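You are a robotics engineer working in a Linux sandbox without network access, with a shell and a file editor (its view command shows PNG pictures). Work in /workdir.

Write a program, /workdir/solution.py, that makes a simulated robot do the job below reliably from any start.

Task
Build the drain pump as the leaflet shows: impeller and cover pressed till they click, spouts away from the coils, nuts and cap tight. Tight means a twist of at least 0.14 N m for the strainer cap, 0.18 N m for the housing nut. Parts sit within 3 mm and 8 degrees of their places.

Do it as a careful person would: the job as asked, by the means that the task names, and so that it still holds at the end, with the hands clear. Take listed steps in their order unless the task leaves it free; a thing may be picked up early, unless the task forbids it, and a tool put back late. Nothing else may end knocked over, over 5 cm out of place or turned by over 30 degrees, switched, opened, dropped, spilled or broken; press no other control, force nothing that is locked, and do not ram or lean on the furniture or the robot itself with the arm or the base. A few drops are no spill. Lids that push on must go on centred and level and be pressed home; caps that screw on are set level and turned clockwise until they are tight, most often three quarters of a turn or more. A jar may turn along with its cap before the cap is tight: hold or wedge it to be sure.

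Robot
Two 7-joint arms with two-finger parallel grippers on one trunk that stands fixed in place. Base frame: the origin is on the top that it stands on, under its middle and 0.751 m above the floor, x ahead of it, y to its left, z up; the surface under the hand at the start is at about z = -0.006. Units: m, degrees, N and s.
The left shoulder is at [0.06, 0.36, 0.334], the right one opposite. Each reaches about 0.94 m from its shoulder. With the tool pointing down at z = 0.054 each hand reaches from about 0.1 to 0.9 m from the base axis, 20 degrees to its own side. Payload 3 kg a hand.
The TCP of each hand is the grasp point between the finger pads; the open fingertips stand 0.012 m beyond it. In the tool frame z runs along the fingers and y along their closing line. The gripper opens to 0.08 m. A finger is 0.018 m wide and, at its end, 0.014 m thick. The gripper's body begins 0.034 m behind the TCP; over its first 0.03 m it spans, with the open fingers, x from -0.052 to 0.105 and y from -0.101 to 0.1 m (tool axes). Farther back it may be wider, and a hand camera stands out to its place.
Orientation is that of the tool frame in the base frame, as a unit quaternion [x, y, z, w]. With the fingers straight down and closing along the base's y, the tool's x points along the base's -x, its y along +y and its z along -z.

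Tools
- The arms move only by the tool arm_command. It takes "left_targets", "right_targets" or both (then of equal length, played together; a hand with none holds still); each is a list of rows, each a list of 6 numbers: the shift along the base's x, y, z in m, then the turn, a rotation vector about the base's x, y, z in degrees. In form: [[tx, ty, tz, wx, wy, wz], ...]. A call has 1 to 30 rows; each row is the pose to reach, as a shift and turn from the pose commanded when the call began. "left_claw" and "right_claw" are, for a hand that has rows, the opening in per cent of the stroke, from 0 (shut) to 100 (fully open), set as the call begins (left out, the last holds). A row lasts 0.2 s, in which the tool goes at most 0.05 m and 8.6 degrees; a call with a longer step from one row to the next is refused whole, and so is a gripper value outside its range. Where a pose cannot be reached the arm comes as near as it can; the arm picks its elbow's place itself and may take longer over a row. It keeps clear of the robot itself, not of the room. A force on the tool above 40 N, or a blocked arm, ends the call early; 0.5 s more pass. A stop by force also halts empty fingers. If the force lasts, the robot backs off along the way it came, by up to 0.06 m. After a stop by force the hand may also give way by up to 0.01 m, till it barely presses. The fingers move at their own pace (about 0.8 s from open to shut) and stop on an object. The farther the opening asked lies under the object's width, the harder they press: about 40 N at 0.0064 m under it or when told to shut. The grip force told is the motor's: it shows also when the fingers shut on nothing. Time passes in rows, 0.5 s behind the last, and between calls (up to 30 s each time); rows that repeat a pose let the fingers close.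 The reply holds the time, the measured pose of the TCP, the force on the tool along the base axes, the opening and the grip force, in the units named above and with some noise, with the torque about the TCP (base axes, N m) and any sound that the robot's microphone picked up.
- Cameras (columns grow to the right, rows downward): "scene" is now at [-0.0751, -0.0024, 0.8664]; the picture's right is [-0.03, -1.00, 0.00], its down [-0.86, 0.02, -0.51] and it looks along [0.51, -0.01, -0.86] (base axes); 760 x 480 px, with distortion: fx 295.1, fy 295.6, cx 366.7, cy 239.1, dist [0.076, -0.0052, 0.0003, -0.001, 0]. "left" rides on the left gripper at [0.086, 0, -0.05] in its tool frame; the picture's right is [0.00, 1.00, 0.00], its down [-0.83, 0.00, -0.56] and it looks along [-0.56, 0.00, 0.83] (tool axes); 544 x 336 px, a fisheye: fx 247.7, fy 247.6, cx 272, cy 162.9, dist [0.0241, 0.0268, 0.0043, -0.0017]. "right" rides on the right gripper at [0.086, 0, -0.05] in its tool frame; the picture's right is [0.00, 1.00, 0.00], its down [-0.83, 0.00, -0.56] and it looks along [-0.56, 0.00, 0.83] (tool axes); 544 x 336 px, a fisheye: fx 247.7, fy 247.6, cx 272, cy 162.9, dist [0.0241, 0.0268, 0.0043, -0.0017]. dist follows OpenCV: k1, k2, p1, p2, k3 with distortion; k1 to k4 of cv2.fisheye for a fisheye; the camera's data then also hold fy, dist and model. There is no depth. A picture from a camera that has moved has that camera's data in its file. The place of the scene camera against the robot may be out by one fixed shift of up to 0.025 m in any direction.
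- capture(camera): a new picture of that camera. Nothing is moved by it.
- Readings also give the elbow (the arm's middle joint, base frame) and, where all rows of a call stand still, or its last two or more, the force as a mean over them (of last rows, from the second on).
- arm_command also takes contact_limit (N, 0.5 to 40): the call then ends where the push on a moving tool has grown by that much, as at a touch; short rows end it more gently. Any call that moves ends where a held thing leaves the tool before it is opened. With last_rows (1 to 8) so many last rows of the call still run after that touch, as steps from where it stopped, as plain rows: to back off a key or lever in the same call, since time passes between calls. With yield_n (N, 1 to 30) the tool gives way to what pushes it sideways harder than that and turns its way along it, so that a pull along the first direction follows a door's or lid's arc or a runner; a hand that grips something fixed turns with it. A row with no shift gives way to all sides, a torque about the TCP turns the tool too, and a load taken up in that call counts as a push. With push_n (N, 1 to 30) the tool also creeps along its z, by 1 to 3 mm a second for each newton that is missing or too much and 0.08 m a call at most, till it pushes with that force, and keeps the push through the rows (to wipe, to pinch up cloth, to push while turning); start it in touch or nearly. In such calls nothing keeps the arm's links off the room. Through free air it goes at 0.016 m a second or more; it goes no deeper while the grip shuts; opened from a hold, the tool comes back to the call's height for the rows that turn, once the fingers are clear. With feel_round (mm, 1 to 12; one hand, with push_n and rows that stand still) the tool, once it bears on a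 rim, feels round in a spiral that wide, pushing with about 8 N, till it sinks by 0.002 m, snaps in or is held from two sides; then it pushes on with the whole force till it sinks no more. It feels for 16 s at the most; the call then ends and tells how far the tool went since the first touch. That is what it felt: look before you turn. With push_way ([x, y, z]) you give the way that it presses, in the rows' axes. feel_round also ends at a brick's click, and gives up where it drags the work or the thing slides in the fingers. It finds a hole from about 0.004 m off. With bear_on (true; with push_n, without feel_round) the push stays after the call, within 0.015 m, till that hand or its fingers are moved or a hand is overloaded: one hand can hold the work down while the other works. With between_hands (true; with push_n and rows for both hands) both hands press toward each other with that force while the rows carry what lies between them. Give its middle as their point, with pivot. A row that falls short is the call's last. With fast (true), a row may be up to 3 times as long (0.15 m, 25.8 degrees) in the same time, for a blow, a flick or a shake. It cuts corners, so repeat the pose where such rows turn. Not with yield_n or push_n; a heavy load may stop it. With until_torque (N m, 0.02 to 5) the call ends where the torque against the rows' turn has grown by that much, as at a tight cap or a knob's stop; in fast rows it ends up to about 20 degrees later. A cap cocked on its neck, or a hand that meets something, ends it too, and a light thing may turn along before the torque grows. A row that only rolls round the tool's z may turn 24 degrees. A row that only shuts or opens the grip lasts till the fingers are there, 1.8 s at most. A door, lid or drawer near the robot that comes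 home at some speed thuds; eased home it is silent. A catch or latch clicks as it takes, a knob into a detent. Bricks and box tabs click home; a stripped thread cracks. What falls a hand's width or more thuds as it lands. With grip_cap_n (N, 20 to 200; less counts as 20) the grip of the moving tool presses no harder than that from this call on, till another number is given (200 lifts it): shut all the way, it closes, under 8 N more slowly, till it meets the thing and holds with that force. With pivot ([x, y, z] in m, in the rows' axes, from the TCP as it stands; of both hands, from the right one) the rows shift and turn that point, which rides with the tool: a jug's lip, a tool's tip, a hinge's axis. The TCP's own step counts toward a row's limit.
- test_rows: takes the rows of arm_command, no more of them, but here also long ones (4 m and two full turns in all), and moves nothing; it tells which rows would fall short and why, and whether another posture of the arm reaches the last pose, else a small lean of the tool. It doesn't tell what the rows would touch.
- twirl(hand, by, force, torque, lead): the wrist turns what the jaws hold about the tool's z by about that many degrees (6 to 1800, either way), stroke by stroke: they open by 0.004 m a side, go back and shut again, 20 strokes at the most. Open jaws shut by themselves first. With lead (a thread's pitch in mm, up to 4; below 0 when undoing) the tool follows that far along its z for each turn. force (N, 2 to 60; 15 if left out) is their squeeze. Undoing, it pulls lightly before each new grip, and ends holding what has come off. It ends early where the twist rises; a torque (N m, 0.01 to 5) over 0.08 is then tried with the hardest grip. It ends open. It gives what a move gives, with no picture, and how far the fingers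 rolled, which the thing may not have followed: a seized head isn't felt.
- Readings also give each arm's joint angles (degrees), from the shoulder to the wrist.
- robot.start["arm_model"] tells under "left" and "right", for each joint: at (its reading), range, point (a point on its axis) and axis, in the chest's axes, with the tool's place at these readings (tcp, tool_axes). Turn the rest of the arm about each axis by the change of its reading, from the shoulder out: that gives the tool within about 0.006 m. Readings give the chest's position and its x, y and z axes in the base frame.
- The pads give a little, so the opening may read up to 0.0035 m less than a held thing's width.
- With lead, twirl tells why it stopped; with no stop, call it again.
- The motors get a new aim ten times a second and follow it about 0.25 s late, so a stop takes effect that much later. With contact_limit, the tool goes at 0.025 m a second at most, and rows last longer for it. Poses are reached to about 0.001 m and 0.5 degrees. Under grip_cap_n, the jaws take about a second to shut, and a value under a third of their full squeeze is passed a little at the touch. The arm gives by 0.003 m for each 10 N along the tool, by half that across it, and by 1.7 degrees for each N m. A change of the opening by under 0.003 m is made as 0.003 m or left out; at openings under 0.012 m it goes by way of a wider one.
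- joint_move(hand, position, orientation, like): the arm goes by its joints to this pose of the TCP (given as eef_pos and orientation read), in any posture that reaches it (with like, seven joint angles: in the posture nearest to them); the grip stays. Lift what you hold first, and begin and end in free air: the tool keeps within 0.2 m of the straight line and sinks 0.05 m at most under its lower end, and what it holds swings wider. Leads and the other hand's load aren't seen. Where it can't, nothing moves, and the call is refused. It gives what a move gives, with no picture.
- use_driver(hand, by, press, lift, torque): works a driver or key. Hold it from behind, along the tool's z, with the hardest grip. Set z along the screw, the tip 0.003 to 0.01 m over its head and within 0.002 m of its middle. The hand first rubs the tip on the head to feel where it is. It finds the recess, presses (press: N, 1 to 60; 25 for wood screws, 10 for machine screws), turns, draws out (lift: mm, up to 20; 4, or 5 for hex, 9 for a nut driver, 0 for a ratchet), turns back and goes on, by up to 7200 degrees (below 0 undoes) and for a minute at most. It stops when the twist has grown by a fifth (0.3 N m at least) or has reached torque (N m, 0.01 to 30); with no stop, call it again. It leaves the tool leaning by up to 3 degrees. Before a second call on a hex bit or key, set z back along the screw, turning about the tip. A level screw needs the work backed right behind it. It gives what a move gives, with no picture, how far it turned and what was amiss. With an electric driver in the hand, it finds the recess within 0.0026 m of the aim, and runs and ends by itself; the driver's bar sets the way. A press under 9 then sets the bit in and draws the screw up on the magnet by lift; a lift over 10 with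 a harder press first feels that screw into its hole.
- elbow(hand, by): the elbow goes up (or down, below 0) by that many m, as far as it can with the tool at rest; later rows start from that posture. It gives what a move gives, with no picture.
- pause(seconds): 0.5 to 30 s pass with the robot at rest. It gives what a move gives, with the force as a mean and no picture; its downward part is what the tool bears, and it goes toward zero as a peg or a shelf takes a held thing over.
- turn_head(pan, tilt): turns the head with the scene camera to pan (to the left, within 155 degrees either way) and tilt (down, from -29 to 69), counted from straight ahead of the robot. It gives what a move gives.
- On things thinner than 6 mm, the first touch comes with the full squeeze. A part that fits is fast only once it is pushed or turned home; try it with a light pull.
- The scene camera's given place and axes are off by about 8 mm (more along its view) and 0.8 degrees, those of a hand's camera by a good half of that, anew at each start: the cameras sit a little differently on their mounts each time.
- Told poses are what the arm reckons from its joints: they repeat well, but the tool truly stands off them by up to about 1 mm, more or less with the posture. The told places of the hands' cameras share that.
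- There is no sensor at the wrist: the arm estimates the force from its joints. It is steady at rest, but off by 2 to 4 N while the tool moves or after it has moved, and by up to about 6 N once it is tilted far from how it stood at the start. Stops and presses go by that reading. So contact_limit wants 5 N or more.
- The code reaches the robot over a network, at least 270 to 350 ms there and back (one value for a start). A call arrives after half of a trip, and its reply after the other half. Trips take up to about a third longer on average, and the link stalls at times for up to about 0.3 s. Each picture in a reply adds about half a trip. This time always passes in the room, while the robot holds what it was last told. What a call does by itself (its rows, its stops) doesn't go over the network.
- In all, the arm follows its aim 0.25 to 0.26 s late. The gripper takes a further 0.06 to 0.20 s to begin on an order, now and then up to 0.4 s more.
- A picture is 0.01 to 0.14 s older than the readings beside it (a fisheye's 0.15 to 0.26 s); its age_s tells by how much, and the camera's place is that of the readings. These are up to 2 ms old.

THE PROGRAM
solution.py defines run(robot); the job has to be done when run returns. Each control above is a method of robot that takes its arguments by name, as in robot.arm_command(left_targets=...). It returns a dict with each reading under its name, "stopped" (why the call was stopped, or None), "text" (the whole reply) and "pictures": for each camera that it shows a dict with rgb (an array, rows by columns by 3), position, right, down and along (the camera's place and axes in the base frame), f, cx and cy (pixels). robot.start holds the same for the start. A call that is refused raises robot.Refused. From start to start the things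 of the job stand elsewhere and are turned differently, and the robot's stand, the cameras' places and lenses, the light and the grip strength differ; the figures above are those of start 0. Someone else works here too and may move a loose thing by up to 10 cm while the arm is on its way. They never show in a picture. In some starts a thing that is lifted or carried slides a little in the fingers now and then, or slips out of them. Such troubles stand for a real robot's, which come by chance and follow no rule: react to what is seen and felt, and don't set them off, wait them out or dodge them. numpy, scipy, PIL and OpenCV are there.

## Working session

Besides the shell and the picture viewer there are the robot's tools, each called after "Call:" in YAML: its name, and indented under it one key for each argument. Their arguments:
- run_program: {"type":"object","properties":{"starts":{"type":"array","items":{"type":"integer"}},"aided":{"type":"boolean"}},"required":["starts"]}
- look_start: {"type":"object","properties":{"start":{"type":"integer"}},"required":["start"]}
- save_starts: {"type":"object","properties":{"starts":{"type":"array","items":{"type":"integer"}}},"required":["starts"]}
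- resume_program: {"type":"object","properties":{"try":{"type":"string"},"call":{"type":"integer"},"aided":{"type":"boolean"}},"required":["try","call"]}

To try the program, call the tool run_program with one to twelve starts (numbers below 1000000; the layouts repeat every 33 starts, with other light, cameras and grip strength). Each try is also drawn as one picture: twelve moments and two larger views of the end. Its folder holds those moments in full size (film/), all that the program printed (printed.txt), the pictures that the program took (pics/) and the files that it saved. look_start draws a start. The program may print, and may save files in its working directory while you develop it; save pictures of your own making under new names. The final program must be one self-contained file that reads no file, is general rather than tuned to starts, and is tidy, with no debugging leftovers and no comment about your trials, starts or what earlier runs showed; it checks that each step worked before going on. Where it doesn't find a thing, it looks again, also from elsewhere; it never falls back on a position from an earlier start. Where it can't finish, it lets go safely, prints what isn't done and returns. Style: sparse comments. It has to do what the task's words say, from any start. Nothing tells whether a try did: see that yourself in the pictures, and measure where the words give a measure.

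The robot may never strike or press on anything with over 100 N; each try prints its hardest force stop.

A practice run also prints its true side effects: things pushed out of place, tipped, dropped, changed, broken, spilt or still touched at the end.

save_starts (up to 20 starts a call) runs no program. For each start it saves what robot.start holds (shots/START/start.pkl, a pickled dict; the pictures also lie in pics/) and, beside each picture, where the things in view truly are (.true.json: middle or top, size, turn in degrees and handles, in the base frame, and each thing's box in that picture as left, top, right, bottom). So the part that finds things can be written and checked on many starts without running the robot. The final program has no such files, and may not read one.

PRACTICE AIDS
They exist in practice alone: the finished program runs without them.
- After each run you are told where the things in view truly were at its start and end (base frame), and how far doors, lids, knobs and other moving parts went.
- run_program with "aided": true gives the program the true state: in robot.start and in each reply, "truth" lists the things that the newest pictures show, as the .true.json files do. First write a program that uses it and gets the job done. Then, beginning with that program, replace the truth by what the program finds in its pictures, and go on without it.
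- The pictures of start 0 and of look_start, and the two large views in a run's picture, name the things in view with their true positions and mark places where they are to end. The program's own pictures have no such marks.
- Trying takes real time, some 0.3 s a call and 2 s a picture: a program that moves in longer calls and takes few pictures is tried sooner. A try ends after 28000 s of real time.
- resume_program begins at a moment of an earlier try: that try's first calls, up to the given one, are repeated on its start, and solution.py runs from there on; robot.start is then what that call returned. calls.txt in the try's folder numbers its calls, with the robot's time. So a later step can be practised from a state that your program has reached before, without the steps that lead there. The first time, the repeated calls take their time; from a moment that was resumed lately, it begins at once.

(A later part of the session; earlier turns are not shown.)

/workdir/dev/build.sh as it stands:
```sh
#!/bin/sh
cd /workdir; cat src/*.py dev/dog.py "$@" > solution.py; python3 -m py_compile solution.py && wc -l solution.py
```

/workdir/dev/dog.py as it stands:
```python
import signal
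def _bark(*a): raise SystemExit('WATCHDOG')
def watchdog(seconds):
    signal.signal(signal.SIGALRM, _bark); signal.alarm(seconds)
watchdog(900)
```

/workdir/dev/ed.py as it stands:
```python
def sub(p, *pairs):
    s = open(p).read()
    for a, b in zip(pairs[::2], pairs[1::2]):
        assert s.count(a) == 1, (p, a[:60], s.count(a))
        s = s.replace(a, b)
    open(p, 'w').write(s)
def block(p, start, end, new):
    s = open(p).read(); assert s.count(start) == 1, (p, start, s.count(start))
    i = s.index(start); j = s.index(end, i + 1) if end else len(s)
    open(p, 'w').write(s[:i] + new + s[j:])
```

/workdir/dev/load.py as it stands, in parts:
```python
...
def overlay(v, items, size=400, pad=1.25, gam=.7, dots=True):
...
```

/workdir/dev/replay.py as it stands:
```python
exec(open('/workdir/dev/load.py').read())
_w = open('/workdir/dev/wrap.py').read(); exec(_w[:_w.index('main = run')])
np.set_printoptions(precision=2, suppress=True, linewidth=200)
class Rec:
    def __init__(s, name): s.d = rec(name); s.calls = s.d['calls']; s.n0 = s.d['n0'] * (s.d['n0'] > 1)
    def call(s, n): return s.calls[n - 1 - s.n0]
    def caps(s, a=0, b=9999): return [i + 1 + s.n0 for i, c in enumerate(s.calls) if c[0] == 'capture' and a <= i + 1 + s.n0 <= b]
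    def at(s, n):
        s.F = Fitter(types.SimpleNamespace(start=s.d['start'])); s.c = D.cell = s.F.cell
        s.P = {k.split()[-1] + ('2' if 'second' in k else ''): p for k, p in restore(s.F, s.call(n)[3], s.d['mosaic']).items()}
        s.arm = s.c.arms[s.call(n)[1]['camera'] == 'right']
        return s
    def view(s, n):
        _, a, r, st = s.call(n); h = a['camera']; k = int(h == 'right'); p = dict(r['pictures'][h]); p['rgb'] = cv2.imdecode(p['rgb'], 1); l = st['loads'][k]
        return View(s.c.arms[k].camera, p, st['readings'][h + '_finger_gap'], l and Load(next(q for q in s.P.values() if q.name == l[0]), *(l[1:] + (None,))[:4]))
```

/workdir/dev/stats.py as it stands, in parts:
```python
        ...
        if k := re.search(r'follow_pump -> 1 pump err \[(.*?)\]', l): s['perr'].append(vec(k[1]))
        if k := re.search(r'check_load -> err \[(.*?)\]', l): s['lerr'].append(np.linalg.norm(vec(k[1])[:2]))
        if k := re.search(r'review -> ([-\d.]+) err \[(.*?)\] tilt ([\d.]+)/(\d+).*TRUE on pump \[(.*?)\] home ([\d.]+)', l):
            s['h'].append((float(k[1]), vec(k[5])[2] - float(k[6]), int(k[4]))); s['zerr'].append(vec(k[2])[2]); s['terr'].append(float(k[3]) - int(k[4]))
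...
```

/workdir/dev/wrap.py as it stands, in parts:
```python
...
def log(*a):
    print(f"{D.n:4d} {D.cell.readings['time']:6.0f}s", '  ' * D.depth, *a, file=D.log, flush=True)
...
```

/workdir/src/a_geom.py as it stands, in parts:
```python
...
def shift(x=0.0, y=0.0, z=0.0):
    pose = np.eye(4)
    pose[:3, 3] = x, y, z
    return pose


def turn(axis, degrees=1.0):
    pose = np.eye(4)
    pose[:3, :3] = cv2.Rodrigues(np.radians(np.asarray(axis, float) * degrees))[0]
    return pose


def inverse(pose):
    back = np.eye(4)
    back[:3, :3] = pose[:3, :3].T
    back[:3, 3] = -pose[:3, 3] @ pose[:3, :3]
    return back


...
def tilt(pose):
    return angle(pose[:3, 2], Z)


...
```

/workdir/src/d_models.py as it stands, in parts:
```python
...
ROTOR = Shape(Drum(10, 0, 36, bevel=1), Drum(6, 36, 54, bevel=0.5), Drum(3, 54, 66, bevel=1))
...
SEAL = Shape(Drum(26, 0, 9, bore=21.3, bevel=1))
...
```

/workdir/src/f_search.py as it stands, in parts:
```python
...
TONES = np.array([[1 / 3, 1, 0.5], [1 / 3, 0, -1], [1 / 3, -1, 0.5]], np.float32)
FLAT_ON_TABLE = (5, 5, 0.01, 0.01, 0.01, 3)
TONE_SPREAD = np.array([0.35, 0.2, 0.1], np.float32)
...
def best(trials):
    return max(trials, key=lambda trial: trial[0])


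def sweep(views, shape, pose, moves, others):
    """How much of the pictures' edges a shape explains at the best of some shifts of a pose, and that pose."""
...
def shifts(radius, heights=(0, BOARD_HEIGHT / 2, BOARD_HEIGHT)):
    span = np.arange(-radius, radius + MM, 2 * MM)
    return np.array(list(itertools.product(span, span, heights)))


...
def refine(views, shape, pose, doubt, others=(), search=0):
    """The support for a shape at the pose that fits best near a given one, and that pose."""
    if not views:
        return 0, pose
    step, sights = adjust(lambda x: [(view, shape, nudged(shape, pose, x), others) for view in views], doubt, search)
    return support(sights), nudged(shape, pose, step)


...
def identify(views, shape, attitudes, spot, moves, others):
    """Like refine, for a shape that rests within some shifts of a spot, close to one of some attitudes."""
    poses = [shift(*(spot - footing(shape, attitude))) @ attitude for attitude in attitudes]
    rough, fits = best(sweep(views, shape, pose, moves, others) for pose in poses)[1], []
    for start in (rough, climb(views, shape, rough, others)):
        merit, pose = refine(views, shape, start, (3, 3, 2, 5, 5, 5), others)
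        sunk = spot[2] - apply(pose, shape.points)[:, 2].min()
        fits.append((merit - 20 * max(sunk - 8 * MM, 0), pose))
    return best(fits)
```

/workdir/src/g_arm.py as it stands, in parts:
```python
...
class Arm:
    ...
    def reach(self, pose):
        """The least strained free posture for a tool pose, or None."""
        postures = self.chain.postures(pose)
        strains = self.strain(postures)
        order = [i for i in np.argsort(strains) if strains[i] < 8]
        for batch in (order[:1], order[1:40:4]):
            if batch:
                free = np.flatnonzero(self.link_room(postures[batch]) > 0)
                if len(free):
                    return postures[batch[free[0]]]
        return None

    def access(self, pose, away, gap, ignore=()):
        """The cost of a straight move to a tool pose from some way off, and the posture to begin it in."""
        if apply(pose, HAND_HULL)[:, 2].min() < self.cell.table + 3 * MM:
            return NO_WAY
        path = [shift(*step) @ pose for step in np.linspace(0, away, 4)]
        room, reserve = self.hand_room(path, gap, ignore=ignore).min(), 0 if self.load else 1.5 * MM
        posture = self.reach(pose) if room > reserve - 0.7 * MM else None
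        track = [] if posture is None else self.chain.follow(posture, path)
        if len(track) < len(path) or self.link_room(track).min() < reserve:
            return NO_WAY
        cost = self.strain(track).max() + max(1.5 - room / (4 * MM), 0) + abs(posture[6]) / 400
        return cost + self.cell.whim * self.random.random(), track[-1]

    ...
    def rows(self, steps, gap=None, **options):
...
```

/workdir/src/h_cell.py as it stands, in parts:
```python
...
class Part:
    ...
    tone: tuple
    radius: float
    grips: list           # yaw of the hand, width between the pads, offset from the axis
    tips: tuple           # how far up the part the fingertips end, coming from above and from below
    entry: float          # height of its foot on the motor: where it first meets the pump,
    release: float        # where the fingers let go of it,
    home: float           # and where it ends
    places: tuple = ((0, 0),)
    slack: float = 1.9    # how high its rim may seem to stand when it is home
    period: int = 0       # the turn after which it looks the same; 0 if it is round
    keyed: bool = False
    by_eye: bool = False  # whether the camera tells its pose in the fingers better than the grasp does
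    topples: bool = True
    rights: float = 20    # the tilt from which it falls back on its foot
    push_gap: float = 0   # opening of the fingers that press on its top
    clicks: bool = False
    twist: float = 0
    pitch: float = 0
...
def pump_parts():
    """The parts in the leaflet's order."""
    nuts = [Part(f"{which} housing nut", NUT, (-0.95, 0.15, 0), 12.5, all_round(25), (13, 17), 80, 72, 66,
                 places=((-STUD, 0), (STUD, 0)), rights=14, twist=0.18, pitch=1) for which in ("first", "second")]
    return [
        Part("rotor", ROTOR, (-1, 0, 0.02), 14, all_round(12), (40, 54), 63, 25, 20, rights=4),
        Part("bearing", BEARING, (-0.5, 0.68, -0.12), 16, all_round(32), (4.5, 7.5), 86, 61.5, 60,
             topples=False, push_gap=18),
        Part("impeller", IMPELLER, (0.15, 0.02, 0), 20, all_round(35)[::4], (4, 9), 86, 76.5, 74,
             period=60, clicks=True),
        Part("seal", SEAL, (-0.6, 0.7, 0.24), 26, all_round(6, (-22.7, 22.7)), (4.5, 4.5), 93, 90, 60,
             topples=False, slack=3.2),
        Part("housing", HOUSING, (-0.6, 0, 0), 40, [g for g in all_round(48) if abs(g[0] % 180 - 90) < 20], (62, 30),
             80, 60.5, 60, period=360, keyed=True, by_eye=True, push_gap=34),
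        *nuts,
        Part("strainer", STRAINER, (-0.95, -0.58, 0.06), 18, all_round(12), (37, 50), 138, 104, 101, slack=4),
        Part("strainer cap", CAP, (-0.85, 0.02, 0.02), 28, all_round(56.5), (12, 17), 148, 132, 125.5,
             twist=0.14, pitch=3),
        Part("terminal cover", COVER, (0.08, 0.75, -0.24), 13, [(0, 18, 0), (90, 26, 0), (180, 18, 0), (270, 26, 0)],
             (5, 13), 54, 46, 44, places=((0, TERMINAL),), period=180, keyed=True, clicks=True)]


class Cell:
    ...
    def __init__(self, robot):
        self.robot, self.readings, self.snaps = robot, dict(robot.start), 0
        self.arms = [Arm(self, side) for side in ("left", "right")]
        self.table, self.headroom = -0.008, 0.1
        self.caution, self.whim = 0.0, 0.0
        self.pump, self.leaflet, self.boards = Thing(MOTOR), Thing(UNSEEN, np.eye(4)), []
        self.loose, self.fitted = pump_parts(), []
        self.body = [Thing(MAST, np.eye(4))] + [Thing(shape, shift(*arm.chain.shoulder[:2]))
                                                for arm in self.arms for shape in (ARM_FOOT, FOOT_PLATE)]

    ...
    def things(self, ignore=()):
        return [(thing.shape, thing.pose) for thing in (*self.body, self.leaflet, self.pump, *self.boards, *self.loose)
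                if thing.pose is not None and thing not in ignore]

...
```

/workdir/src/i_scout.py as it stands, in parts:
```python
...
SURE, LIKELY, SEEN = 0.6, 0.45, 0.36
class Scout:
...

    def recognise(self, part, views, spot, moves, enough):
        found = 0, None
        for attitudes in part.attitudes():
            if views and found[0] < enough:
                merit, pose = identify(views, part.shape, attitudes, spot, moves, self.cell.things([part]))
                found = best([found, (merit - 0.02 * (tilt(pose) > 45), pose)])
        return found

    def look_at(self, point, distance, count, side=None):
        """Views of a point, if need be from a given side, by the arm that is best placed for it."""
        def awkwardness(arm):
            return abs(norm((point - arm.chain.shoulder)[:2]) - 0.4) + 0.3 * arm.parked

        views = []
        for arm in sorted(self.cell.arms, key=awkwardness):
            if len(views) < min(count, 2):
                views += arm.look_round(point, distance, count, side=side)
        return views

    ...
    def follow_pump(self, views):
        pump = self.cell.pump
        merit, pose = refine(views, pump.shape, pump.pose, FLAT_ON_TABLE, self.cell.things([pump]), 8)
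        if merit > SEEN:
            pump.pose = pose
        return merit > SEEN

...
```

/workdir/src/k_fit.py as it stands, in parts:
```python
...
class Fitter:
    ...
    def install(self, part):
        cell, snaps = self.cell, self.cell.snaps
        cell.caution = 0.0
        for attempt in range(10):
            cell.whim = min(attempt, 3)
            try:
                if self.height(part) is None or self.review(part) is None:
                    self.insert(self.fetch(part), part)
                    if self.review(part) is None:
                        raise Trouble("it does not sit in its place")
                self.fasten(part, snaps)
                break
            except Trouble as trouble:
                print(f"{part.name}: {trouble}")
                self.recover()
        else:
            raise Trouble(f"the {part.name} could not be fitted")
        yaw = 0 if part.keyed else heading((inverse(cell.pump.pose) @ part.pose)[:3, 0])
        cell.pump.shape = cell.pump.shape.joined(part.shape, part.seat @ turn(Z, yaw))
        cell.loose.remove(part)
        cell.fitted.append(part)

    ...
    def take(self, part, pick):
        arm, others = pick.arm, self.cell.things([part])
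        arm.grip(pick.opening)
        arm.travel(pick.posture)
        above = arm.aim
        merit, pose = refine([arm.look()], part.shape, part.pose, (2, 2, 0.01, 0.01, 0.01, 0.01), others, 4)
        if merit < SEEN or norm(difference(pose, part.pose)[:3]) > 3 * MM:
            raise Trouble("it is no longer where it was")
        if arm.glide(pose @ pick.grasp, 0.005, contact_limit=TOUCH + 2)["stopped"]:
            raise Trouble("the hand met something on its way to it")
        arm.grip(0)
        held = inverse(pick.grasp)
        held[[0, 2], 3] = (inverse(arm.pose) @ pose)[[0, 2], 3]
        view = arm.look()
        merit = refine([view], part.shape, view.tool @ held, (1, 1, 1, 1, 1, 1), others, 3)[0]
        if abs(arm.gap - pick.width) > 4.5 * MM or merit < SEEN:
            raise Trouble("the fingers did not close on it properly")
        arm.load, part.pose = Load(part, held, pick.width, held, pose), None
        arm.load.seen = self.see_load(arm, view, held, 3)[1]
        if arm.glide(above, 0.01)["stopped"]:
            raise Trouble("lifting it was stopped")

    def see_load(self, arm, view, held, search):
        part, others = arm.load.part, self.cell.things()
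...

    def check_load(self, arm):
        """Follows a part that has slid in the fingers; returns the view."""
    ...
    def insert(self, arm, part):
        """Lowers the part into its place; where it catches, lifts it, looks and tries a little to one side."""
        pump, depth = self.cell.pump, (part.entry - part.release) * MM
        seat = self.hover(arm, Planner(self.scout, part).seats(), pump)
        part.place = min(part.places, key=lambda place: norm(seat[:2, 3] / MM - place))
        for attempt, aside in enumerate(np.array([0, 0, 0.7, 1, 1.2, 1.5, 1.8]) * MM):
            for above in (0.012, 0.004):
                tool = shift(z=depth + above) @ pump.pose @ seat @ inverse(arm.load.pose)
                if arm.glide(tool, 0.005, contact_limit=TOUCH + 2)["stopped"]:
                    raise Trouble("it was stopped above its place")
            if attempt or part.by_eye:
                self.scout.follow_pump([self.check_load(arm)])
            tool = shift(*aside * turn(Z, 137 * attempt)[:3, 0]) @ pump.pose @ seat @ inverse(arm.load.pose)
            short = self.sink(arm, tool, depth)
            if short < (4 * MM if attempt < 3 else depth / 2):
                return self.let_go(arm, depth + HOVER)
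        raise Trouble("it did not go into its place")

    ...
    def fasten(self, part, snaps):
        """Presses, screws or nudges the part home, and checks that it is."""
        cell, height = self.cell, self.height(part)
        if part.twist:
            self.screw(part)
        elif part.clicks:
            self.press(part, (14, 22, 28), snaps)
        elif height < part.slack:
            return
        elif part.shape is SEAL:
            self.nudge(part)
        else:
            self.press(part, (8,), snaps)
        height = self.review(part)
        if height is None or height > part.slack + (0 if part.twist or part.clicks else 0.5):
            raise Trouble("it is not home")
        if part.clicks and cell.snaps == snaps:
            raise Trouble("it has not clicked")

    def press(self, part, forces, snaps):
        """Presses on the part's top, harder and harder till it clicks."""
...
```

```bash
cd /workdir; cat > /tmp/t.py <<'E'
exec(open('/workdir/dev/replay.py').read())
R = Rec('032_107'); caps = R.caps(0, 98)[-3:]; R.at(caps[-1]); p = R.P['rotor']; V = [R.view(k) for k in caps]; O = R.c.things([p])
good = shift(.124, .217, .007) @ turn(Z, 177) @ turn(Y, 90) @ shift(z=-.033)
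bad = good @ shift(z=.018) @ turn(X, 180) @ shift(z=-.018); rows = []
for P in (good, bad):
    m, P = refine(V, ROTOR, P, (3, 3, 2, 5, 5, 5), O, 4); print(m, sweep(V, ROTOR, P, shifts(0.002, (0,)), O)[0])
    rows.append(np.hstack([overlay(v, [(ROTOR, P)], 330, 1.8) for v in V]))
cv2.imwrite('/tmp/v.png', np.vstack(rows)[..., ::-1])
E
python /tmp/t.py
```

```text
0.6951582442483775 91.37950193609615
0.5122608706590525 57.51537383033961
```

View /tmp/v.png

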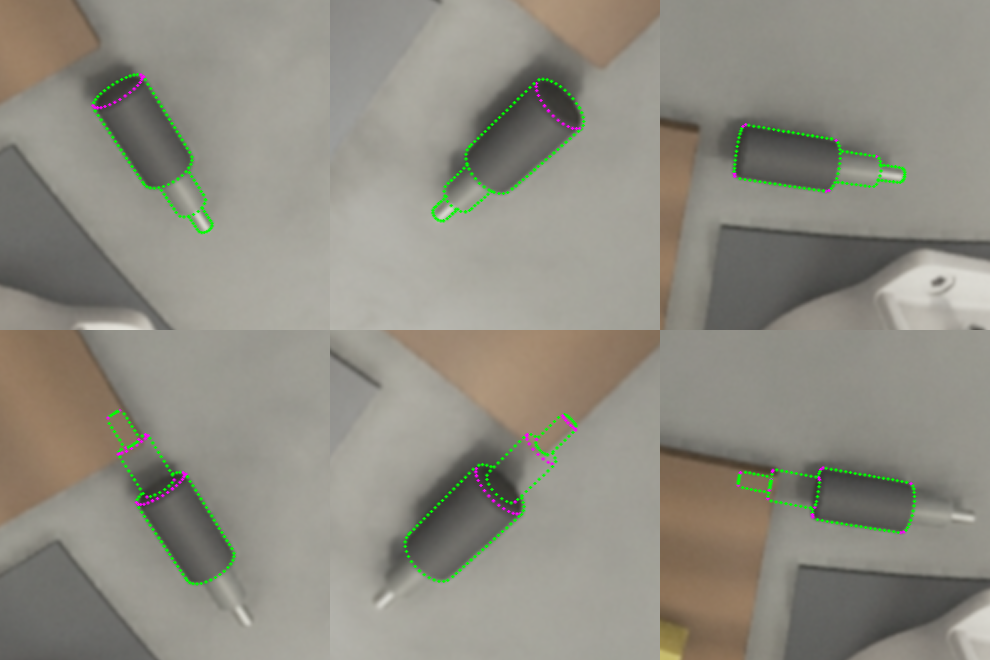

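```bash
cd /workdir; python - <<'E'
import sys; sys.path.insert(0,'dev')
from ed import *
block('src/i_scout.py', "    def recognise(self", "    def look_at(", '''    def recognise(self, part, views, spot, moves, enough):
        found, others, body = (0, None), self.cell.things([part]), part.shape.solids[0].pose
        for attitudes in part.attitudes():
            if views and found[0] < enough:
                merit, pose = identify(views, part.shape, attitudes, spot, moves, others)
                if tilt(pose) > 45 and merit > SEEN:
                    end_for_end = pose @ body @ turn(X, 180) @ inverse(body)
                    merit, pose = best([(merit, pose), refine(views, part.shape, end_for_end, LOOSE, others)])
                found = best([found, (merit - 0.02 * (tilt(pose) > 45), pose)])
        return found

''')
sub('src/f_search.py', "refine(views, shape, start, (3, 3, 2, 5, 5, 5), others)", "refine(views, shape, start, LOOSE, others)",
    "FLAT_ON_TABLE = (5, 5, 0.01, 0.01, 0.01, 3)", "FLAT_ON_TABLE, LOOSE = (5, 5, 0.01, 0.01, 0.01, 3), (3, 3, 2, 5, 5, 5)")
sub('src/h_cell.py', "(40, 54), 63, 25, 20, rights=4)", "(40, 63), 63, 25, 20, rights=4)",
 "    slack: float = 1.9    # how high its rim may seem to stand when it is home\n", "    snug: float = 1.9     # how high its rim may seem to stand for it to be left alone,\n    slack: float = 2.4    # and for it to count as home\n",
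 "topples=False, push_gap=18)", "snug=-np.inf, topples=False, push_gap=18)",
 "topples=False, slack=3.2)", "snug=1, slack=3.7, topples=False)",
 "138, 104, 101, slack=4)", "138, 104, 101,\n             snug=4, slack=4.5)",
 "        self.caution, self.whim = 0.0, 0.0", "        self.caution, self.setbacks = 0.0, 0")
sub('src/g_arm.py', "if strains[i] < 8]", "if strains[i] < 8 + 4 * self.cell.setbacks]", "self.cell.whim *", "self.cell.setbacks *")
sub('src/k_fit.py', "cell.whim = min(attempt, 3)", "cell.setbacks = min(attempt, 3)",
 "elif height < part.slack:", "elif height < part.snug:", "self.press(part, (8,), snaps)", "self.press(part, (14,), snaps)",
 "height > part.slack + (0 if part.twist or part.clicks else 0.5):", "height > part.slack:",
 '''            if attempt or part.by_eye:
                self.scout.follow_pump([self.check_load(arm)])
''', '''                if part.by_eye or attempt and above < 0.01:
                    self.scout.follow_pump([self.check_load(arm)])
''',
 "        arm.load.seen = self.see_load(arm, view, held, 3)[1]\n", "        merit, seen = self.see_load(arm, view, held, 3)\n        if merit > LIKELY:\n            arm.load.seen = seen\n")
E
python dev/stats.py 032 | cut -c1-200
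```

```text
rotor: pump [0.56 0.61 0.61] take [0.23 0.39 0.44] rev [0.64 0.64 0.65] sinks 11 short [31.1] feel 4 load err [31.07  1.77  1.6 ] perr [1.07 1.49 1.69 0.73]
    z -0.3+-0.9 tilt max 1.6; 0: -2.1..1.5
bearing: pump [0.58 0.58 0.61] take [0.15 0.57 0.6 ] rev [0.65 0.7  0.71] sinks 10 short [] feel 1 load err [1.71 1.34 1.18] perr [1.58 0.69 1.68 0.57]
    z 0.3+-0.6 tilt max 1.3; 0: -0.2..1.3; 1: 1.0..1.3; 2: 1.2..1.3; 3: 2.3..3.6
impeller: pump [0.55 0.57 0.57] take [0.54 0.58 0.59] rev [0.59 0.6  0.6 ] sinks 10 short [] feel 0 load err [1.64 1.31 1.07] perr [1.24 0.76 1.68 0.79]
    z 0.2+-0.4 tilt max 1.7; 0: -0.2..0.9; 1: -0.7..2.2; 2: 0.6..2.0
seal: pump [0.53 0.55 0.6 ] take [0.36 0.62 0.64] rev [0.46 0.52 0.68] sinks 11 short [] feel 0 load err [2.33 2.17 1.74] perr [1.77 1.5  1.68 0.78]
    z 0.3+-1.1 tilt max 2.0; 0.5: -0.4..3.3; 1.5: 0.2..3.0; 2.5: 2.7..7.0; 3.5: 2.0..2.0; 16.5: 17.4..17.4
housing: pump [0.52 0.53 0.55] take [0.48 0.52 0.55] rev [0.59 0.61 0.66] sinks 12 short [19.8, 24.0] feel 5 load err [3.09 1.49 1.29] perr [1.79 0.88 1.68 0.8 ]
    z -0.1+-0.8 tilt max 0.7; 0: -1.5..1.8
nut: pump [0.36 0.44 0.46] take [0.43 0.52 0.53] rev [0.66 0.67 0.68] sinks 18 short [] feel 4 load err [2.65 1.55 1.5 ] perr [1.93 1.08 1.68 1.45]
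    z 0.0+-0.7 tilt max 1.7; 0.17: -1.0..1.4; 5.17: 6.4..6.8; 6.17: 5.0..8.1
strainer: pump [0.57 0.59 0.6 ] take [0.53 0.58 0.63] rev [0.5  0.59 0.67] sinks 9 short [] feel 3 load err [1.6  1.57 1.01] perr [1.51 0.78 1.67 0.85]
    z 0.1+-0.8 tilt max 2.0; 0: -1.0..1.5
cap: pump [0.57 0.57 0.6 ] take [0.49 0.5  0.51] rev [0.66 0.7  0.71] sinks 9 short [] feel 0 load err [1.21 0.79 0.66] perr [1.39 1.08 1.67 0.5 ]
    z -1.4+-0.5 tilt max 2.5; 0: -1.6..1.0; 1: -1.2..0.5; 6: 5.3..6.6; 7: 5.0..6.3
cover: pump [0.5  0.52 0.55] take [0.57 0.59 0.68] rev [0.79 0.79 0.8 ] sinks 9 short [] feel 2 load err [3.36 1.64 1.11] perr [1.08 1.35 1.67 1.75]
    z -0.4+-0.6 tilt max 1.9; 0: -1.1..1.1; 1: -0.7..1.5; 2: 0.4..1.6
```

```bash
cd /workdir; dev/build.sh dev/wrap.py
```

```text
2120 solution.py
```

Call:
run_program:
  starts: [107,120,125,137,101,110,111,113,121,130,105,109]
  aided: true

```text
start 107: the program ran to its end; ended at 2272 s after 1009 calls; force stops 0; side effects: none; picture: runs/033_start107/film.png
truly, at the start (base frame, m): pump motor middle [0.348, 0.045, 0.038], turned -68.0 degrees; magnet rotor middle [0.124, 0.217, 0.007], turned -93.0 degrees; brass bearing middle [0.268, 0.221, 0.012], turned 123.0 degrees; red pump seal middle [0.33, 0.368, 0.01], turned -127.0 degrees; pump housing middle [0.379, -0.276, 0.045], turned 168.0 degrees; blue strainer middle [0.379, 0.284, 0.031], turned 9.0 degrees; white impeller middle [0.423, 0.403, 0.011], turned -87.0 degrees; strainer cap middle [0.204, -0.138, 0.02], turned 110.0 degrees; housing nut middle [0.005, -0.188, 0.009], turned -101.0 degrees; housing nut middle [0.205, -0.242, 0.017], turned -54.0 degrees; yellow terminal cover middle [0.223, 0.317, 0.015], turned 166.0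 degrees; pump leaflet middle [0.567, 0.148, 0.13], turned -96.0 degrees; rotor board middle [0.297, 0.299, 0.008], turned -94.0 degrees
truly, at the end (base frame, m): pump motor middle [0.348, 0.046, 0.038], turned -66.0 degrees; pump housing middle [0.375, 0.058, 0.097], turned -66.0 degrees; strainer cap middle [0.359, 0.051, 0.138], turned 147.0 degrees; housing nut middle [0.385, -0.005, 0.075], turned 131.0 degrees; housing nut middle [0.334, 0.108, 0.075], turned 150.0 degrees; yellow terminal cover middle [0.304, 0.026, 0.051], turned 115.0 degrees
rotor: the fingers did not close on it properly
rotor: the fingers did not close on it properly
rotor: the arm cannot go that way
rotor: it is no longer where it was
rotor: it is no longer where it was
bearing: it is no longer where it was
seal: it is not home

start 120: the program ran to its end; ended at 1601 s after 721 calls; force stops 0; side effects: none; picture: runs/033_start120/film.png
truly, at the start (base frame, m): pump motor middle [0.288, 0.175, 0.031], turned 10.0 degrees; magnet rotor middle [0.504, 0.358, 0.001], turned -125.0 degrees; brass bearing middle [0.218, 0.601, -0.003], turned -80.0 degrees; red pump seal middle [0.295, 0.593, 0.0], turned 79.0 degrees; pump housing middle [0.435, -0.031, 0.038], turned 36.0 degrees; blue strainer middle [0.429, 0.494, 0.024], turned 153.0 degrees; white impeller middle [0.362, 0.398, 0.008], turned 46.0 degrees; strainer cap middle [0.244, 0.031, 0.013], turned -97.0 degrees; housing nut middle [0.184, -0.093, 0.002], turned 59.0 degrees; housing nut middle [0.294, -0.049, 0.01], turned -52.0 degrees; yellow terminal cover middle [0.362, 0.569, 0.008], turned 109.0 degrees; rotor board middle [0.358, 0.484, 0.001], turned -92.0 degrees; pump leaflet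 middle [0.655, 0.276, 0.123], turned -91.0 degrees; housing board middle [0.337, -0.031, -0.005], turned -91.0 degrees
truly, at the end (base frame, m): pump motor middle [0.288, 0.176, 0.031], turned 12.0 degrees; pump housing middle [0.282, 0.206, 0.09], turned 12.0 degrees; strainer cap middle [0.286, 0.189, 0.131], turned -26.0 degrees; housing nut middle [0.346, 0.2, 0.068], turned 85.0 degrees; housing nut middle [0.225, 0.175, 0.068], turned 100.0 degrees; yellow terminal cover middle [0.298, 0.128, 0.044], turned 10.0 degrees

start 125: the program ran to its end; ended at 1955 s after 1030 calls; force stops 0; side effects: none; picture: runs/033_start125/film.png
truly, at the start (base frame, m): pump motor middle [0.242, -0.209, 0.035], turned 92.0 degrees; magnet rotor middle [0.391, -0.089, 0.028], turned 9.0 degrees; brass bearing middle [0.432, 0.131, 0.006], turned -55.0 degrees; red pump seal middle [0.336, 0.152, 0.008], turned 47.0 degrees; pump housing middle [0.407, -0.437, 0.042], turned -126.0 degrees; blue strainer middle [0.178, 0.025, 0.028], turned -146.0 degrees; white impeller middle [0.416, 0.058, 0.012], turned -61.0 degrees; strainer cap middle [0.237, -0.401, 0.018], turned -90.0 degrees; housing nut middle [0.194, -0.535, 0.014], turned -68.0 degrees; housing nut middle [0.091, -0.518, 0.006], turned 111.0 degrees; yellow terminal cover middle [0.186, 0.125, 0.012], turned -158.0 degrees; pump leaflet middle [0.606, -0.263, 0.128], turned -91.0 degrees; rotor board middle [0.298, 0.075, 0.005], turned -91.0 degrees
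truly, at the end (base frame, m): pump motor middle [0.239, -0.211, 0.035], turned 92.0 degrees; pump housing middle [0.209, -0.212, 0.094], turned 92.0 degrees; strainer cap middle [0.227, -0.211, 0.136], turned -153.0 degrees; housing nut middle [0.229, -0.273, 0.072], turned -86.0 degrees; housing nut middle [0.225, -0.149, 0.072], turned -144.0 degrees; yellow terminal cover middle [0.288, -0.209, 0.048], turned -87.0 degrees

start 137: the program ran to its end; ended at 1739 s after 787 calls; force stops 0; side effects: none; picture: runs/033_start137/film.png
truly, at the start (base frame, m): pump motor middle [0.349, -0.144, 0.039], turned -121.0 degrees; magnet rotor middle [0.132, 0.034, 0.009], turned -81.0 degrees; brass bearing middle [0.391, 0.234, 0.005], turned 114.0 degrees; red pump seal middle [0.297, 0.163, 0.011], turned -120.0 degrees; pump housing middle [0.379, -0.499, 0.046], turned -161.0 degrees; blue strainer middle [0.399, -0.011, 0.029], turned -59.0 degrees; white impeller middle [0.214, 0.236, 0.008], turned 108.0 degrees; strainer cap middle [0.453, -0.314, 0.018], turned -125.0 degrees; housing nut middle [0.278, -0.398, 0.018], turned 165.0 degrees; yellow terminal cover middle [0.329, 0.099, 0.016], turned 162.0 degrees; pump leaflet middle [0.606, -0.111, 0.132], turned -87.0 degrees; housing board middle [0.313, -0.397, 0.003], turned -88.0 degrees; rotor board middle [0.292, 0.084, 0.009], turned -83.0 degrees
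truly, at the end (base frame, m): pump motor middle [0.348, -0.149, 0.039], turned -121.0 degrees; pump housing middle [0.373, -0.164, 0.098], turned -121.0 degrees; strainer cap middle [0.359, -0.155, 0.139], turned 172.0 degrees; housing nut middle [0.327, -0.209, 0.076], turned -74.0 degrees; housing nut middle [0.39, -0.102, 0.076], turned 61.0 degrees; yellow terminal cover middle [0.306, -0.124, 0.052], turned 59.0 degrees
rotor: the arm did not arrive: stopped in row 9 (right hand): the held thing left the tool; the commanded pose is now the measured one
rotor: the arm did not arrive: stopped in row 4 (right hand): the held thing left the tool; the commanded pose is now the measured one

start 101: the program ran to its end; ended at 1769 s after 778 calls; force stops 0; side effects: none; picture: runs/033_start101/film.png
truly, at the start (base frame, m): pump motor middle [0.273, 0.124, 0.036], turned 9.0 degrees; magnet rotor middle [0.478, 0.427, 0.005], turned -90.0 degrees; brass bearing middle [0.447, 0.231, 0.002], turned -126.0 degrees; red pump seal middle [0.278, 0.456, 0.004], turned -69.0 degrees; pump housing middle [0.438, -0.268, 0.043], turned -173.0 degrees; blue strainer middle [0.359, 0.377, 0.029], turned 154.0 degrees; white impeller middle [0.293, 0.255, 0.013], turned -103.0 degrees; strainer cap middle [0.313, -0.082, 0.018], turned 120.0 degrees; housing nut middle [0.248, -0.151, 0.015], turned 9.0 degrees; housing nut middle [0.183, -0.264, 0.007], turned -105.0 degrees; yellow terminal cover middle [0.342, 0.456, 0.005], turned -149.0 degrees; pump leaflet middle [0.623, 0.11, 0.128], turned -87.0 degrees; rotor board middle [0.314, 0.341, 0.006], turned -89.0 degrees; housing board middle [0.348, -0.19, 0.0], turned -106.0 degrees
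truly, at the end (base frame, m): pump motor middle [0.273, 0.125, 0.036], turned 9.0 degrees; pump housing middle [0.268, 0.154, 0.095], turned 9.0 degrees; strainer cap middle [0.271, 0.137, 0.136], turned -170.0 degrees; housing nut middle [0.21, 0.127, 0.073], turned 133.0 degrees; housing nut middle [0.332, 0.147, 0.073], turned 175.0 degrees; yellow terminal cover middle [0.281, 0.077, 0.049], turned -170.0 degrees
rotor: the arm did not arrive: stopped in row 16 (left hand): the held thing left the tool; the commanded pose is now the measured one
seal: the fingers did not close on it properly
housing: the arm did not arrive: stopped (right hand): the held thing left the tool; the commanded pose is now the measured one

start 110: the program ran to its end; ended at 1863 s after 824 calls; force stops 0; side effects: none; picture: runs/033_start110/film.png
truly, at the start (base frame, m): pump motor middle [0.311, 0.139, 0.036], turned 142.0 degrees; magnet rotor middle [0.18, 0.311, 0.005], turned 73.0 degrees; brass bearing middle [0.496, 0.335, 0.002], turned -15.0 degrees; red pump seal middle [0.261, 0.471, 0.007], turned 172.0 degrees; pump housing middle [0.418, -0.234, 0.043], turned -144.0 degrees; blue strainer middle [0.21, 0.372, 0.025], turned -70.0 degrees; white impeller middle [0.417, 0.369, 0.013], turned 171.0 degrees; strainer cap middle [0.216, -0.072, 0.018], turned 116.0 degrees; housing nut middle [0.145, -0.176, 0.007], turned 11.0 degrees; housing nut middle [0.284, -0.189, 0.015], turned -3.0 degrees; yellow terminal cover middle [0.361, 0.467, 0.009], turned 39.0 degrees; pump leaflet middle [0.633, 0.068, 0.128], turned -100.0 degrees; rotor board middle [0.344, 0.361, 0.006], turned -100.0 degrees; housing board middle [0.32, -0.139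, 0.0], turned -92.0 degrees
truly, at the end (base frame, m): pump motor middle [0.311, 0.139, 0.036], turned 141.0 degrees; pump housing middle [0.292, 0.115, 0.095], turned 141.0 degrees; strainer cap middle [0.303, 0.129, 0.136], turned 124.0 degrees; housing nut middle [0.352, 0.09, 0.073], turned 96.0 degrees; housing nut middle [0.255, 0.168, 0.073], turned 81.0 degrees; yellow terminal cover middle [0.342, 0.176, 0.049], turned 140.0 degrees
rotor: no arm can take it
rotor: no arm can take it
rotor: the fingers did not close on it properly
rotor: the fingers did not close on it properly
rotor: the arm cannot go that way
rotor: the fingers did not close on it properly

start 111: the program ran to its end; ended at 1638 s after 762 calls; force stops 0; side effects: none; picture: runs/033_start111/film.png
truly, at the start (base frame, m): pump motor middle [0.325, 0.014, 0.036], turned 123.0 degrees; magnet rotor middle [0.405, 0.41, 0.006], turned -1.0 degrees; brass bearing middle [0.368, 0.2, 0.01], turned -52.0 degrees; red pump seal middle [0.326, 0.279, 0.008], turned 78.0 degrees; pump housing middle [0.334, -0.31, 0.043], turned 166.0 degrees; blue strainer middle [0.234, 0.207, 0.029], turned 77.0 degrees; white impeller middle [0.465, 0.287, 0.005], turned 126.0 degrees; strainer cap middle [0.165, -0.145, 0.018], turned 36.0 degrees; housing nut middle [0.147, -0.244, 0.015], turned 163.0 degrees; housing nut middle [0.229, -0.199, 0.015], turned -160.0 degrees; yellow terminal cover middle [0.261, 0.4, 0.009], turned 86.0 degrees; pump leaflet middle [0.592, 0.005, 0.128], turned -97.0 degrees; rotor board middle [0.315, 0.288, 0.006], turned -97.0 degrees; housing board middle [0.261, -0.221, 0.0], turned -108.0 degrees
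truly, at the end (base frame, m): pump motor middle [0.324, 0.015, 0.036], turned 121.0 degrees; pump housing middle [0.298, -0.001, 0.095], turned 121.0 degrees; strainer cap middle [0.312, 0.007, 0.136], turned 68.0 degrees; housing nut middle [0.345, -0.045, 0.073], turned 73.0 degrees; housing nut middle [0.281, 0.061, 0.073], turned 49.0 degrees; yellow terminal cover middle [0.365, 0.04, 0.049], turned 122.0 degrees
first housing nut: the arm cannot go that way

start 113: the program ran to its end; ended at 1708 s after 744 calls; force stops 0; side effects: none; picture: runs/033_start113/film.png
truly, at the start (base frame, m): pump motor middle [0.308, -0.219, 0.035], turned 83.0 degrees; magnet rotor middle [0.47, -0.048, 0.005], turned 91.0 degrees; brass bearing middle [0.414, 0.178, 0.001], turned -161.0 degrees; red pump seal middle [0.302, 0.106, 0.007], turned 92.0 degrees; pump housing middle [0.501, -0.527, 0.042], turned 38.0 degrees; blue strainer middle [0.418, 0.036, 0.028], turned -123.0 degrees; white impeller middle [0.286, -0.044, 0.012], turned -36.0 degrees; strainer cap middle [0.487, -0.358, 0.016], turned 122.0 degrees; housing nut middle [0.259, -0.501, 0.006], turned 115.0 degrees; housing nut middle [0.199, -0.489, 0.006], turned 3.0 degrees; yellow terminal cover middle [0.207, 0.033, 0.012], turned -92.0 degrees; pump leaflet middle [0.642, -0.065, 0.127], turned -85.0 degrees; housing board middle [0.411, -0.476, -0.001], turned -68.0 degrees; rotor board middle [0.305, 0.025, 0.005], turned -89.0 degrees
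truly, at the end (base frame, m): pump motor middle [0.308, -0.219, 0.035], turned 83.0 degrees; brass bearing middle [0.296, -0.218, 0.061], turned 161.0 degrees; red pump seal middle [0.296, -0.213, 0.075], turned 50.0 degrees; pump housing middle [0.501, -0.527, 0.042], turned 38.0 degrees; blue strainer middle [0.418, 0.036, 0.028], turned -123.0 degrees; white impeller middle [0.296, -0.218, 0.078], turned -68.0 degrees; strainer cap middle [0.485, -0.359, 0.016], turned 124.0 degrees; housing nut middle [0.259, -0.501, 0.006], turned 115.0 degrees; housing nut middle [0.199, -0.489, 0.006], turned 3.0 degrees; yellow terminal cover middle [0.207, 0.033, 0.012], turned -92.0 degrees
seal: it does not sit in its place
seal: the hand met something on its way to it
seal: no arm can take it
seal: it was not found
seal: it was not found
seal: no arm can take it
seal: no arm can take it
seal: no arm can take it
seal: no arm can take it
seal: it was not found
Stopped: the seal could not be fitted. Not done: seal, housing, first housing nut, second housing nut, strainer, strainer cap, terminal cover.

start 121: the program ran to its end; ended at 1798 s after 814 calls; force stops 0; side effects: none; picture: runs/033_start121/film.png
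truly, at the start (base frame, m): pump motor middle [0.364, -0.205, 0.034], turned -178.0 degrees; magnet rotor middle [0.478, 0.09, 0.004], turned 95.0 degrees; brass bearing middle [0.347, 0.188, 0.0], turned -94.0 degrees; red pump seal middle [0.343, 0.087, 0.007], turned -25.0 degrees; pump housing middle [0.304, -0.595, 0.035], turned -175.0 degrees; blue strainer middle [0.408, 0.156, 0.027], turned -165.0 degrees; white impeller middle [0.464, 0.023, 0.007], turned 142.0 degrees; strainer cap middle [0.495, -0.314, 0.014], turned -170.0 degrees; housing nut middle [0.253, -0.506, 0.005], turned -13.0 degrees; housing nut middle [0.336, -0.498, 0.013], turned -63.0 degrees; yellow terminal cover middle [0.226, 0.176, 0.003], turned 25.0 degrees; pump leaflet middle [0.66, -0.164, 0.127], turned -86.0 degrees; housing board middle [0.409, -0.439, -0.002], turned -82.0 degrees
truly, at the end (base frame, m): pump motor middle [0.364, -0.205, 0.034], turned -178.0 degrees; pump housing middle [0.365, -0.234, 0.093], turned -179.0 degrees; strainer cap middle [0.365, -0.217, 0.135], turned -143.0 degrees; housing nut middle [0.426, -0.216, 0.071], turned -11.0 degrees; housing nut middle [0.302, -0.219, 0.071], turned -47.0 degrees; yellow terminal cover middle [0.363, -0.156, 0.048], turned 2.0 degrees
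rotor: the arm did not arrive: stopped (left hand): the held thing left the tool; the commanded pose is now the measured one
terminal cover: lifting it was stopped

start 130: the program ran to its end; ended at 1515 s after 692 calls; force stops 0; side effects: none; picture: runs/033_start130/film.png
truly, at the start (base frame, m): pump motor middle [0.288, 0.076, 0.037], turned -2.0 degrees; magnet rotor middle [0.476, 0.372, 0.007], turned 95.0 degrees; brass bearing middle [0.276, 0.183, 0.011], turned 78.0 degrees; red pump seal middle [0.265, 0.255, 0.01], turned 137.0 degrees; pump housing middle [0.419, -0.158, 0.044], turned -67.0 degrees; blue strainer middle [0.377, 0.4, 0.022], turned -108.0 degrees; white impeller middle [0.466, 0.21, 0.01], turned 91.0 degrees; strainer cap middle [0.229, -0.179, 0.018], turned 9.0 degrees; housing nut middle [0.277, -0.288, 0.016], turned 40.0 degrees; housing nut middle [0.096, -0.215, 0.008], turned -31.0 degrees; yellow terminal cover middle [0.337, 0.255, 0.014], turned -36.0 degrees; pump leaflet middle [0.649, 0.004, 0.13], turned -89.0 degrees; rotor board middle [0.325, 0.272, 0.007], turned -89.0 degrees; housing board middle [0.363, -0.221, 0.001], turned -84.0 degrees
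truly, at the end (base frame, m): pump motor middle [0.287, 0.077, 0.037], turned -3.0 degrees; pump housing middle [0.288, 0.107, 0.096], turned -3.0 degrees; strainer cap middle [0.288, 0.089, 0.138], turned 134.0 degrees; housing nut middle [0.226, 0.092, 0.074], turned -95.0 degrees; housing nut middle [0.35, 0.087, 0.074], turned -64.0 degrees; yellow terminal cover middle [0.285, 0.028, 0.05], turned 177.0 degrees
strainer: the arm did not arrive: stopped (left hand): the held thing left the tool; the commanded pose is now the measured one

start 105: the program ran to its end; ended at 1976 s after 1040 calls; force stops 0; side effects: none; picture: runs/033_start105/film.png
truly, at the start (base frame, m): pump motor middle [0.348, 0.156, 0.038], turned -19.0 degrees; magnet rotor middle [0.37, 0.383, 0.039], turned -118.0 degrees; brass bearing middle [0.491, 0.542, 0.004], turned -153.0 degrees; red pump seal middle [0.396, 0.498, 0.01], turned -170.0 degrees; pump housing middle [0.379, -0.211, 0.045], turned 91.0 degrees; blue strainer middle [0.214, 0.416, 0.023], turned 13.0 degrees; white impeller middle [0.227, 0.536, 0.007], turned 114.0 degrees; strainer cap middle [0.261, 0.018, 0.018], turned 61.0 degrees; housing nut middle [0.225, -0.073, 0.017], turned -140.0 degrees; housing nut middle [0.211, -0.156, 0.017], turned 33.0 degrees; yellow terminal cover middle [0.301, 0.488, 0.015], turned -79.0 degrees; pump leaflet middle [0.627, 0.134, 0.13], turned -91.0 degrees; housing board middle [0.338, -0.103, 0.002], turned -107.0 degrees
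truly, at the end (base frame, m): pump motor middle [0.349, 0.156, 0.038], turned -20.0 degrees; red pump seal middle [0.347, 0.172, 0.078], turned 131.0 degrees; pump housing middle [0.379, -0.211, 0.045], turned 91.0 degrees; blue strainer middle [0.214, 0.416, 0.023], turned 13.0 degrees; white impeller middle [0.354, 0.168, 0.081], turned 89.0 degrees; strainer cap middle [0.261, 0.018, 0.018], turned 61.0 degrees; housing nut middle [0.225, -0.073, 0.017], turned -140.0 degrees; housing nut middle [0.211, -0.156, 0.017], turned 33.0 degrees; yellow terminal cover middle [0.301, 0.488, 0.015], turned -79.0 degrees
rotor: lifting it was stopped
seal: it is not home
seal: lifting it was stopped
seal: it was not found
seal: it was not found
seal: it was not found
seal: it was not found
seal: it was not found
seal: it was not found
seal: it was not found
seal: it was not found
Stopped: the seal could not be fitted. Not done: seal, housing, first housing nut, second housing nut, strainer, strainer cap, terminal cover.

start 109: the program ran to its end; ended at 1510 s after 713 calls; force stops 0; side effects: none; picture: runs/033_start109/film.png
truly, at the start (base frame, m): pump motor middle [0.318, 0.205, 0.037], turned -16.0 degrees; magnet rotor middle [0.18, 0.454, 0.03], turned 11.0 degrees; brass bearing middle [0.191, 0.593, 0.003], turned 39.0 degrees; red pump seal middle [0.332, 0.525, 0.009], turned -175.0 degrees; pump housing middle [0.343, 0.024, 0.044], turned -82.0 degrees; blue strainer middle [0.454, 0.352, 0.022], turned 137.0 degrees; white impeller middle [0.265, 0.618, 0.006], turned -144.0 degrees; strainer cap middle [0.328, -0.146, 0.016], turned -91.0 degrees; housing nut middle [0.115, -0.055, 0.008], turned 119.0 degrees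; housing nut middle [0.247, -0.061, 0.016], turned -80.0 degrees; yellow terminal cover middle [0.262, 0.494, 0.014], turned 80.0 degrees; pump leaflet middle [0.589, 0.149, 0.129], turned -95.0 degrees; housing board middle [0.297, -0.022, 0.001], turned -93.0 degrees
truly, at the end (base frame, m): pump motor middle [0.319, 0.203, 0.037], turned -17.0 degrees; pump housing middle [0.328, 0.232, 0.096], turned -18.0 degrees; strainer cap middle [0.323, 0.216, 0.137], turned -26.0 degrees; housing nut middle [0.382, 0.197, 0.074], turned 162.0 degrees; housing nut middle [0.264, 0.234, 0.074], turned 8.0 degrees; yellow terminal cover middle [0.305, 0.157, 0.05], turned -18.0 degrees
bearing: the arm did not arrive: stopped (left hand): the held thing left the tool; the commanded pose is now the measured one
housing: lifting it was stopped
```

```bash
cd /workdir; for s in 032_start100 033_start107 033_start113 033_start105 033_start120 033_start125 033_start137 033_start101 033_start110 033_start111 033_start121 033_start130 033_start109; do echo "== $s"; awk '/======== seal/{f=1} /======== housing/{f=0} f' runs/$s/log.txt | grep -E "review ->|next_move ->|check_load ->" | head -5 | sed -E 's/ +/ /g; s/yaw [-0-9.\/]+//g; s/home 60//; s/^ ([0-9]+) [0-9]+s/\1/; s/\[[0-9]+\]$//; s/TRUE on pump/T/; s/next_move -> //; s/check_load -> /L /' | cut -c1-130 | tr '\n' '|'; echo; done
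```

```text
== 032_start100
190 left cost 2.5 lean 12 direct |200 L err [ 1.21 -1.99 1.06] tilt 0.2/0  |210 review -> 17.4 err [-0.75 0.03 -1.46] tilt 5.6/31  T [-1.45 -1.78 76.5 ]  tilt 31  |221 review -> None err [-0.24 -0.57 0.07] tilt 30.7/31  T [-1.45 -1.78 76.5 ]  tilt 31  |227 left cost 1.7 lean 31 STAGED |
== 033_start107
428 right cost 2.7 lean 0 direct |450 L err [-0.13 1.59 -1.33] tilt 0.2/0  |460 review -> 6.1 err [-0.49 1.03 1.09] tilt 6.7/5  T [ 1.71 -0.25 61.5 ]  tilt 5  |471 review -> 3.8 err [-0.4 1.54 0.76] tilt 4.5/3  T [ 0.41 -0.8 60.5 ]  tilt 3  |476 review -> 2.2 err [-0.1 0.99 0.5 ] tilt 1.6/3  T [ 0.41 -0.8 60.5 ]  tilt 3  |
== 033_start113
242 left cost 2.7 lean 12 direct |251 L err [ 0.19 -2.68 0.22] tilt 0.2/0  |261 review -> None err [ 0.16 -0.58 0.53] tilt 32.7/34  T [ 4.49 0.14 75.5 ]  tilt 34  |288 right cost 4.1 lean 14 STAGED |
== 033_start105
206 left cost 2.4 lean 12 direct |215 L err [ 1.89 -1.28 0.18] tilt 0.2/1  |225 review -> 16.5 err [-0.73 -0.32 -2.04] tilt 5.9/30  T [-0.12 0.15 75.5 ]  tilt 30  |236 review -> None err [-0.64 -0.18 0.13] tilt 29.8/30  T [-0.12 0.15 75.5 ]  tilt 30  |242 left cost 2.6 lean 45 STAGED |
== 033_start120
263 left cost 2.8 lean 18 direct |273 L err [ 0.27 -0.07 -0.57] tilt 0.1/5  |283 review -> 0.2 err [-0.1 1.13 -1.03] tilt 0.9/1  T [ 0.11 -0.34 60.5 ]  tilt 1  |
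== 033_start125
214 left cost 2.6 lean 12 direct |223 L err [ 1.11 -1.99 -0.12] tilt 0.3/0  |235 review -> 3.9 err [-0.04 -0.78 -0.49] tilt 3.3/6  T [-2.54 0.6 63.5 ]  tilt 6  |247 review -> 2.6 err [-0.18 -0.87 0.74] tilt 2.3/3  T [-0.55 0.53 61.5 ]  tilt 3  |
== 033_start137
322 right cost 2.5 lean 6 direct |331 L err [ 1.1 1.76 -0.88] tilt 3.6/4  |341 review -> 5.1 err [0.13 0.2 1.48] tilt 2.9/5  T [-0.01 -0.84 62.5 ]  tilt 5  |352 review -> 2.4 err [-0.26 0.1 -0.02] tilt 2.5/4  T [ 0.85 -0.32 61.5 ]  tilt 4  |
== 033_start101
256 left cost 3.5 lean 18 direct |278 left cost 3.4 lean 18 direct |289 L err [0.16 0.15 0.48] tilt 0.2/1  |299 review -> 2.2 err [-0.49 0.16 1.51] tilt 0.7/3  T [-0.1 -0.33 60.5 ]  tilt 3  |310 review -> 2.8 err [-0.66 0.7 0.12] tilt 2.9/3  T [-0.1 -0.33 61.5 ]  tilt 3  |
== 033_start110
371 left cost 3.7 lean 18 direct |381 L err [ 1.19 -0.75 0.66] tilt 0.2/2  |391 review -> 5.0 err [0.42 0.08 1.15] tilt 5.6/5  T [-0.02 -1.1 61.5 ]  tilt 5  |402 review -> 3.1 err [ 0.21 -0.48 1.28] tilt 3.3/3  T [-0.02 -1.1 60.5 ]  tilt 3  |
== 033_start111
209 right cost 2.6 lean 6 direct |225 L err [ 0.01 0.55 -1.02] tilt 0.2/1  |235 review -> 4.4 err [-0.9 0.21 -0.23] tilt 3.5/5  T [-1.85 3.01 62.5 ]  tilt 5  |246 review -> 1.9 err [-0.93 -0.04 -0.48] tilt 2.9/2  T [ 0.12 0.54 60.5 ]  tilt 2  |
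== 033_start121
307 right cost 2.6 lean 6 direct |316 L err [0.96 1.04 0.28] tilt 0.1/0  |326 review -> 1.9 err [ 0.49 1.15 -0.73] tilt 2.7/6  T [ 0.38 -1.51 62.5 ]  tilt 6  |337 review -> 0.4 err [ 0.38 0.51 -0.14] tilt 0.3/1  T [-0.58 -0.47 61.5 ]  tilt 1  |
== 033_start130
207 right cost 2.1 lean 6 direct |216 L err [ 0.76 0.78 -0.27] tilt 0.3/0  |226 review -> 4.4 err [-0.15 -0.59 0.83] tilt 3.5/6  T [-0.52 2.49 62.5 ]  tilt 6  |237 review -> 2.6 err [0.57 0.03 0.36] tilt 2.8/2  T [-1.42 -0.54 61.5 ]  tilt 2  |
== 033_start109
211 left cost 2.8 lean 18 direct |220 L err [ 1.68 -1.01 -0.06] tilt 4.9/7  |230 review -> 3.3 err [0.25 0.21 0.02] tilt 3.0/5  T [-1.39 -0.41 61.5 ]  tilt 5  |247 review -> 1.2 err [ 0.03 -0.35 0.13] tilt 2.6/0  T [-0.42 -0.14 59.5 ]  tilt 0  |
```

```bash
cd /workdir; cat > /tmp/t.py <<'E'
exec(open('/workdir/dev/replay.py').read())
import re
rows = []
for nm in ('033_113', '033_105'):
    R = Rec(nm); L = open(f'/workdir/runs/{nm.replace("_", "_start")}/log.txt').read(); L = L[L.index('======== seal'):]
    n = int(re.search(r'(\d+) +\d+s +review ->', L)[1]); caps = R.caps(0, n)[-3:]; R.at(caps[-1])
    rows.append(np.hstack([overlay(R.view(k), [(SEAL, R.c.pump.pose @ shift(z=.075))], 380, 1.5 if k != caps[0] else 2.5, dots=False) for k in caps]))
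cv2.imwrite('/tmp/v.png', np.vstack(rows)[..., ::-1])
E
python /tmp/t.py
```

```text
(no output)
```

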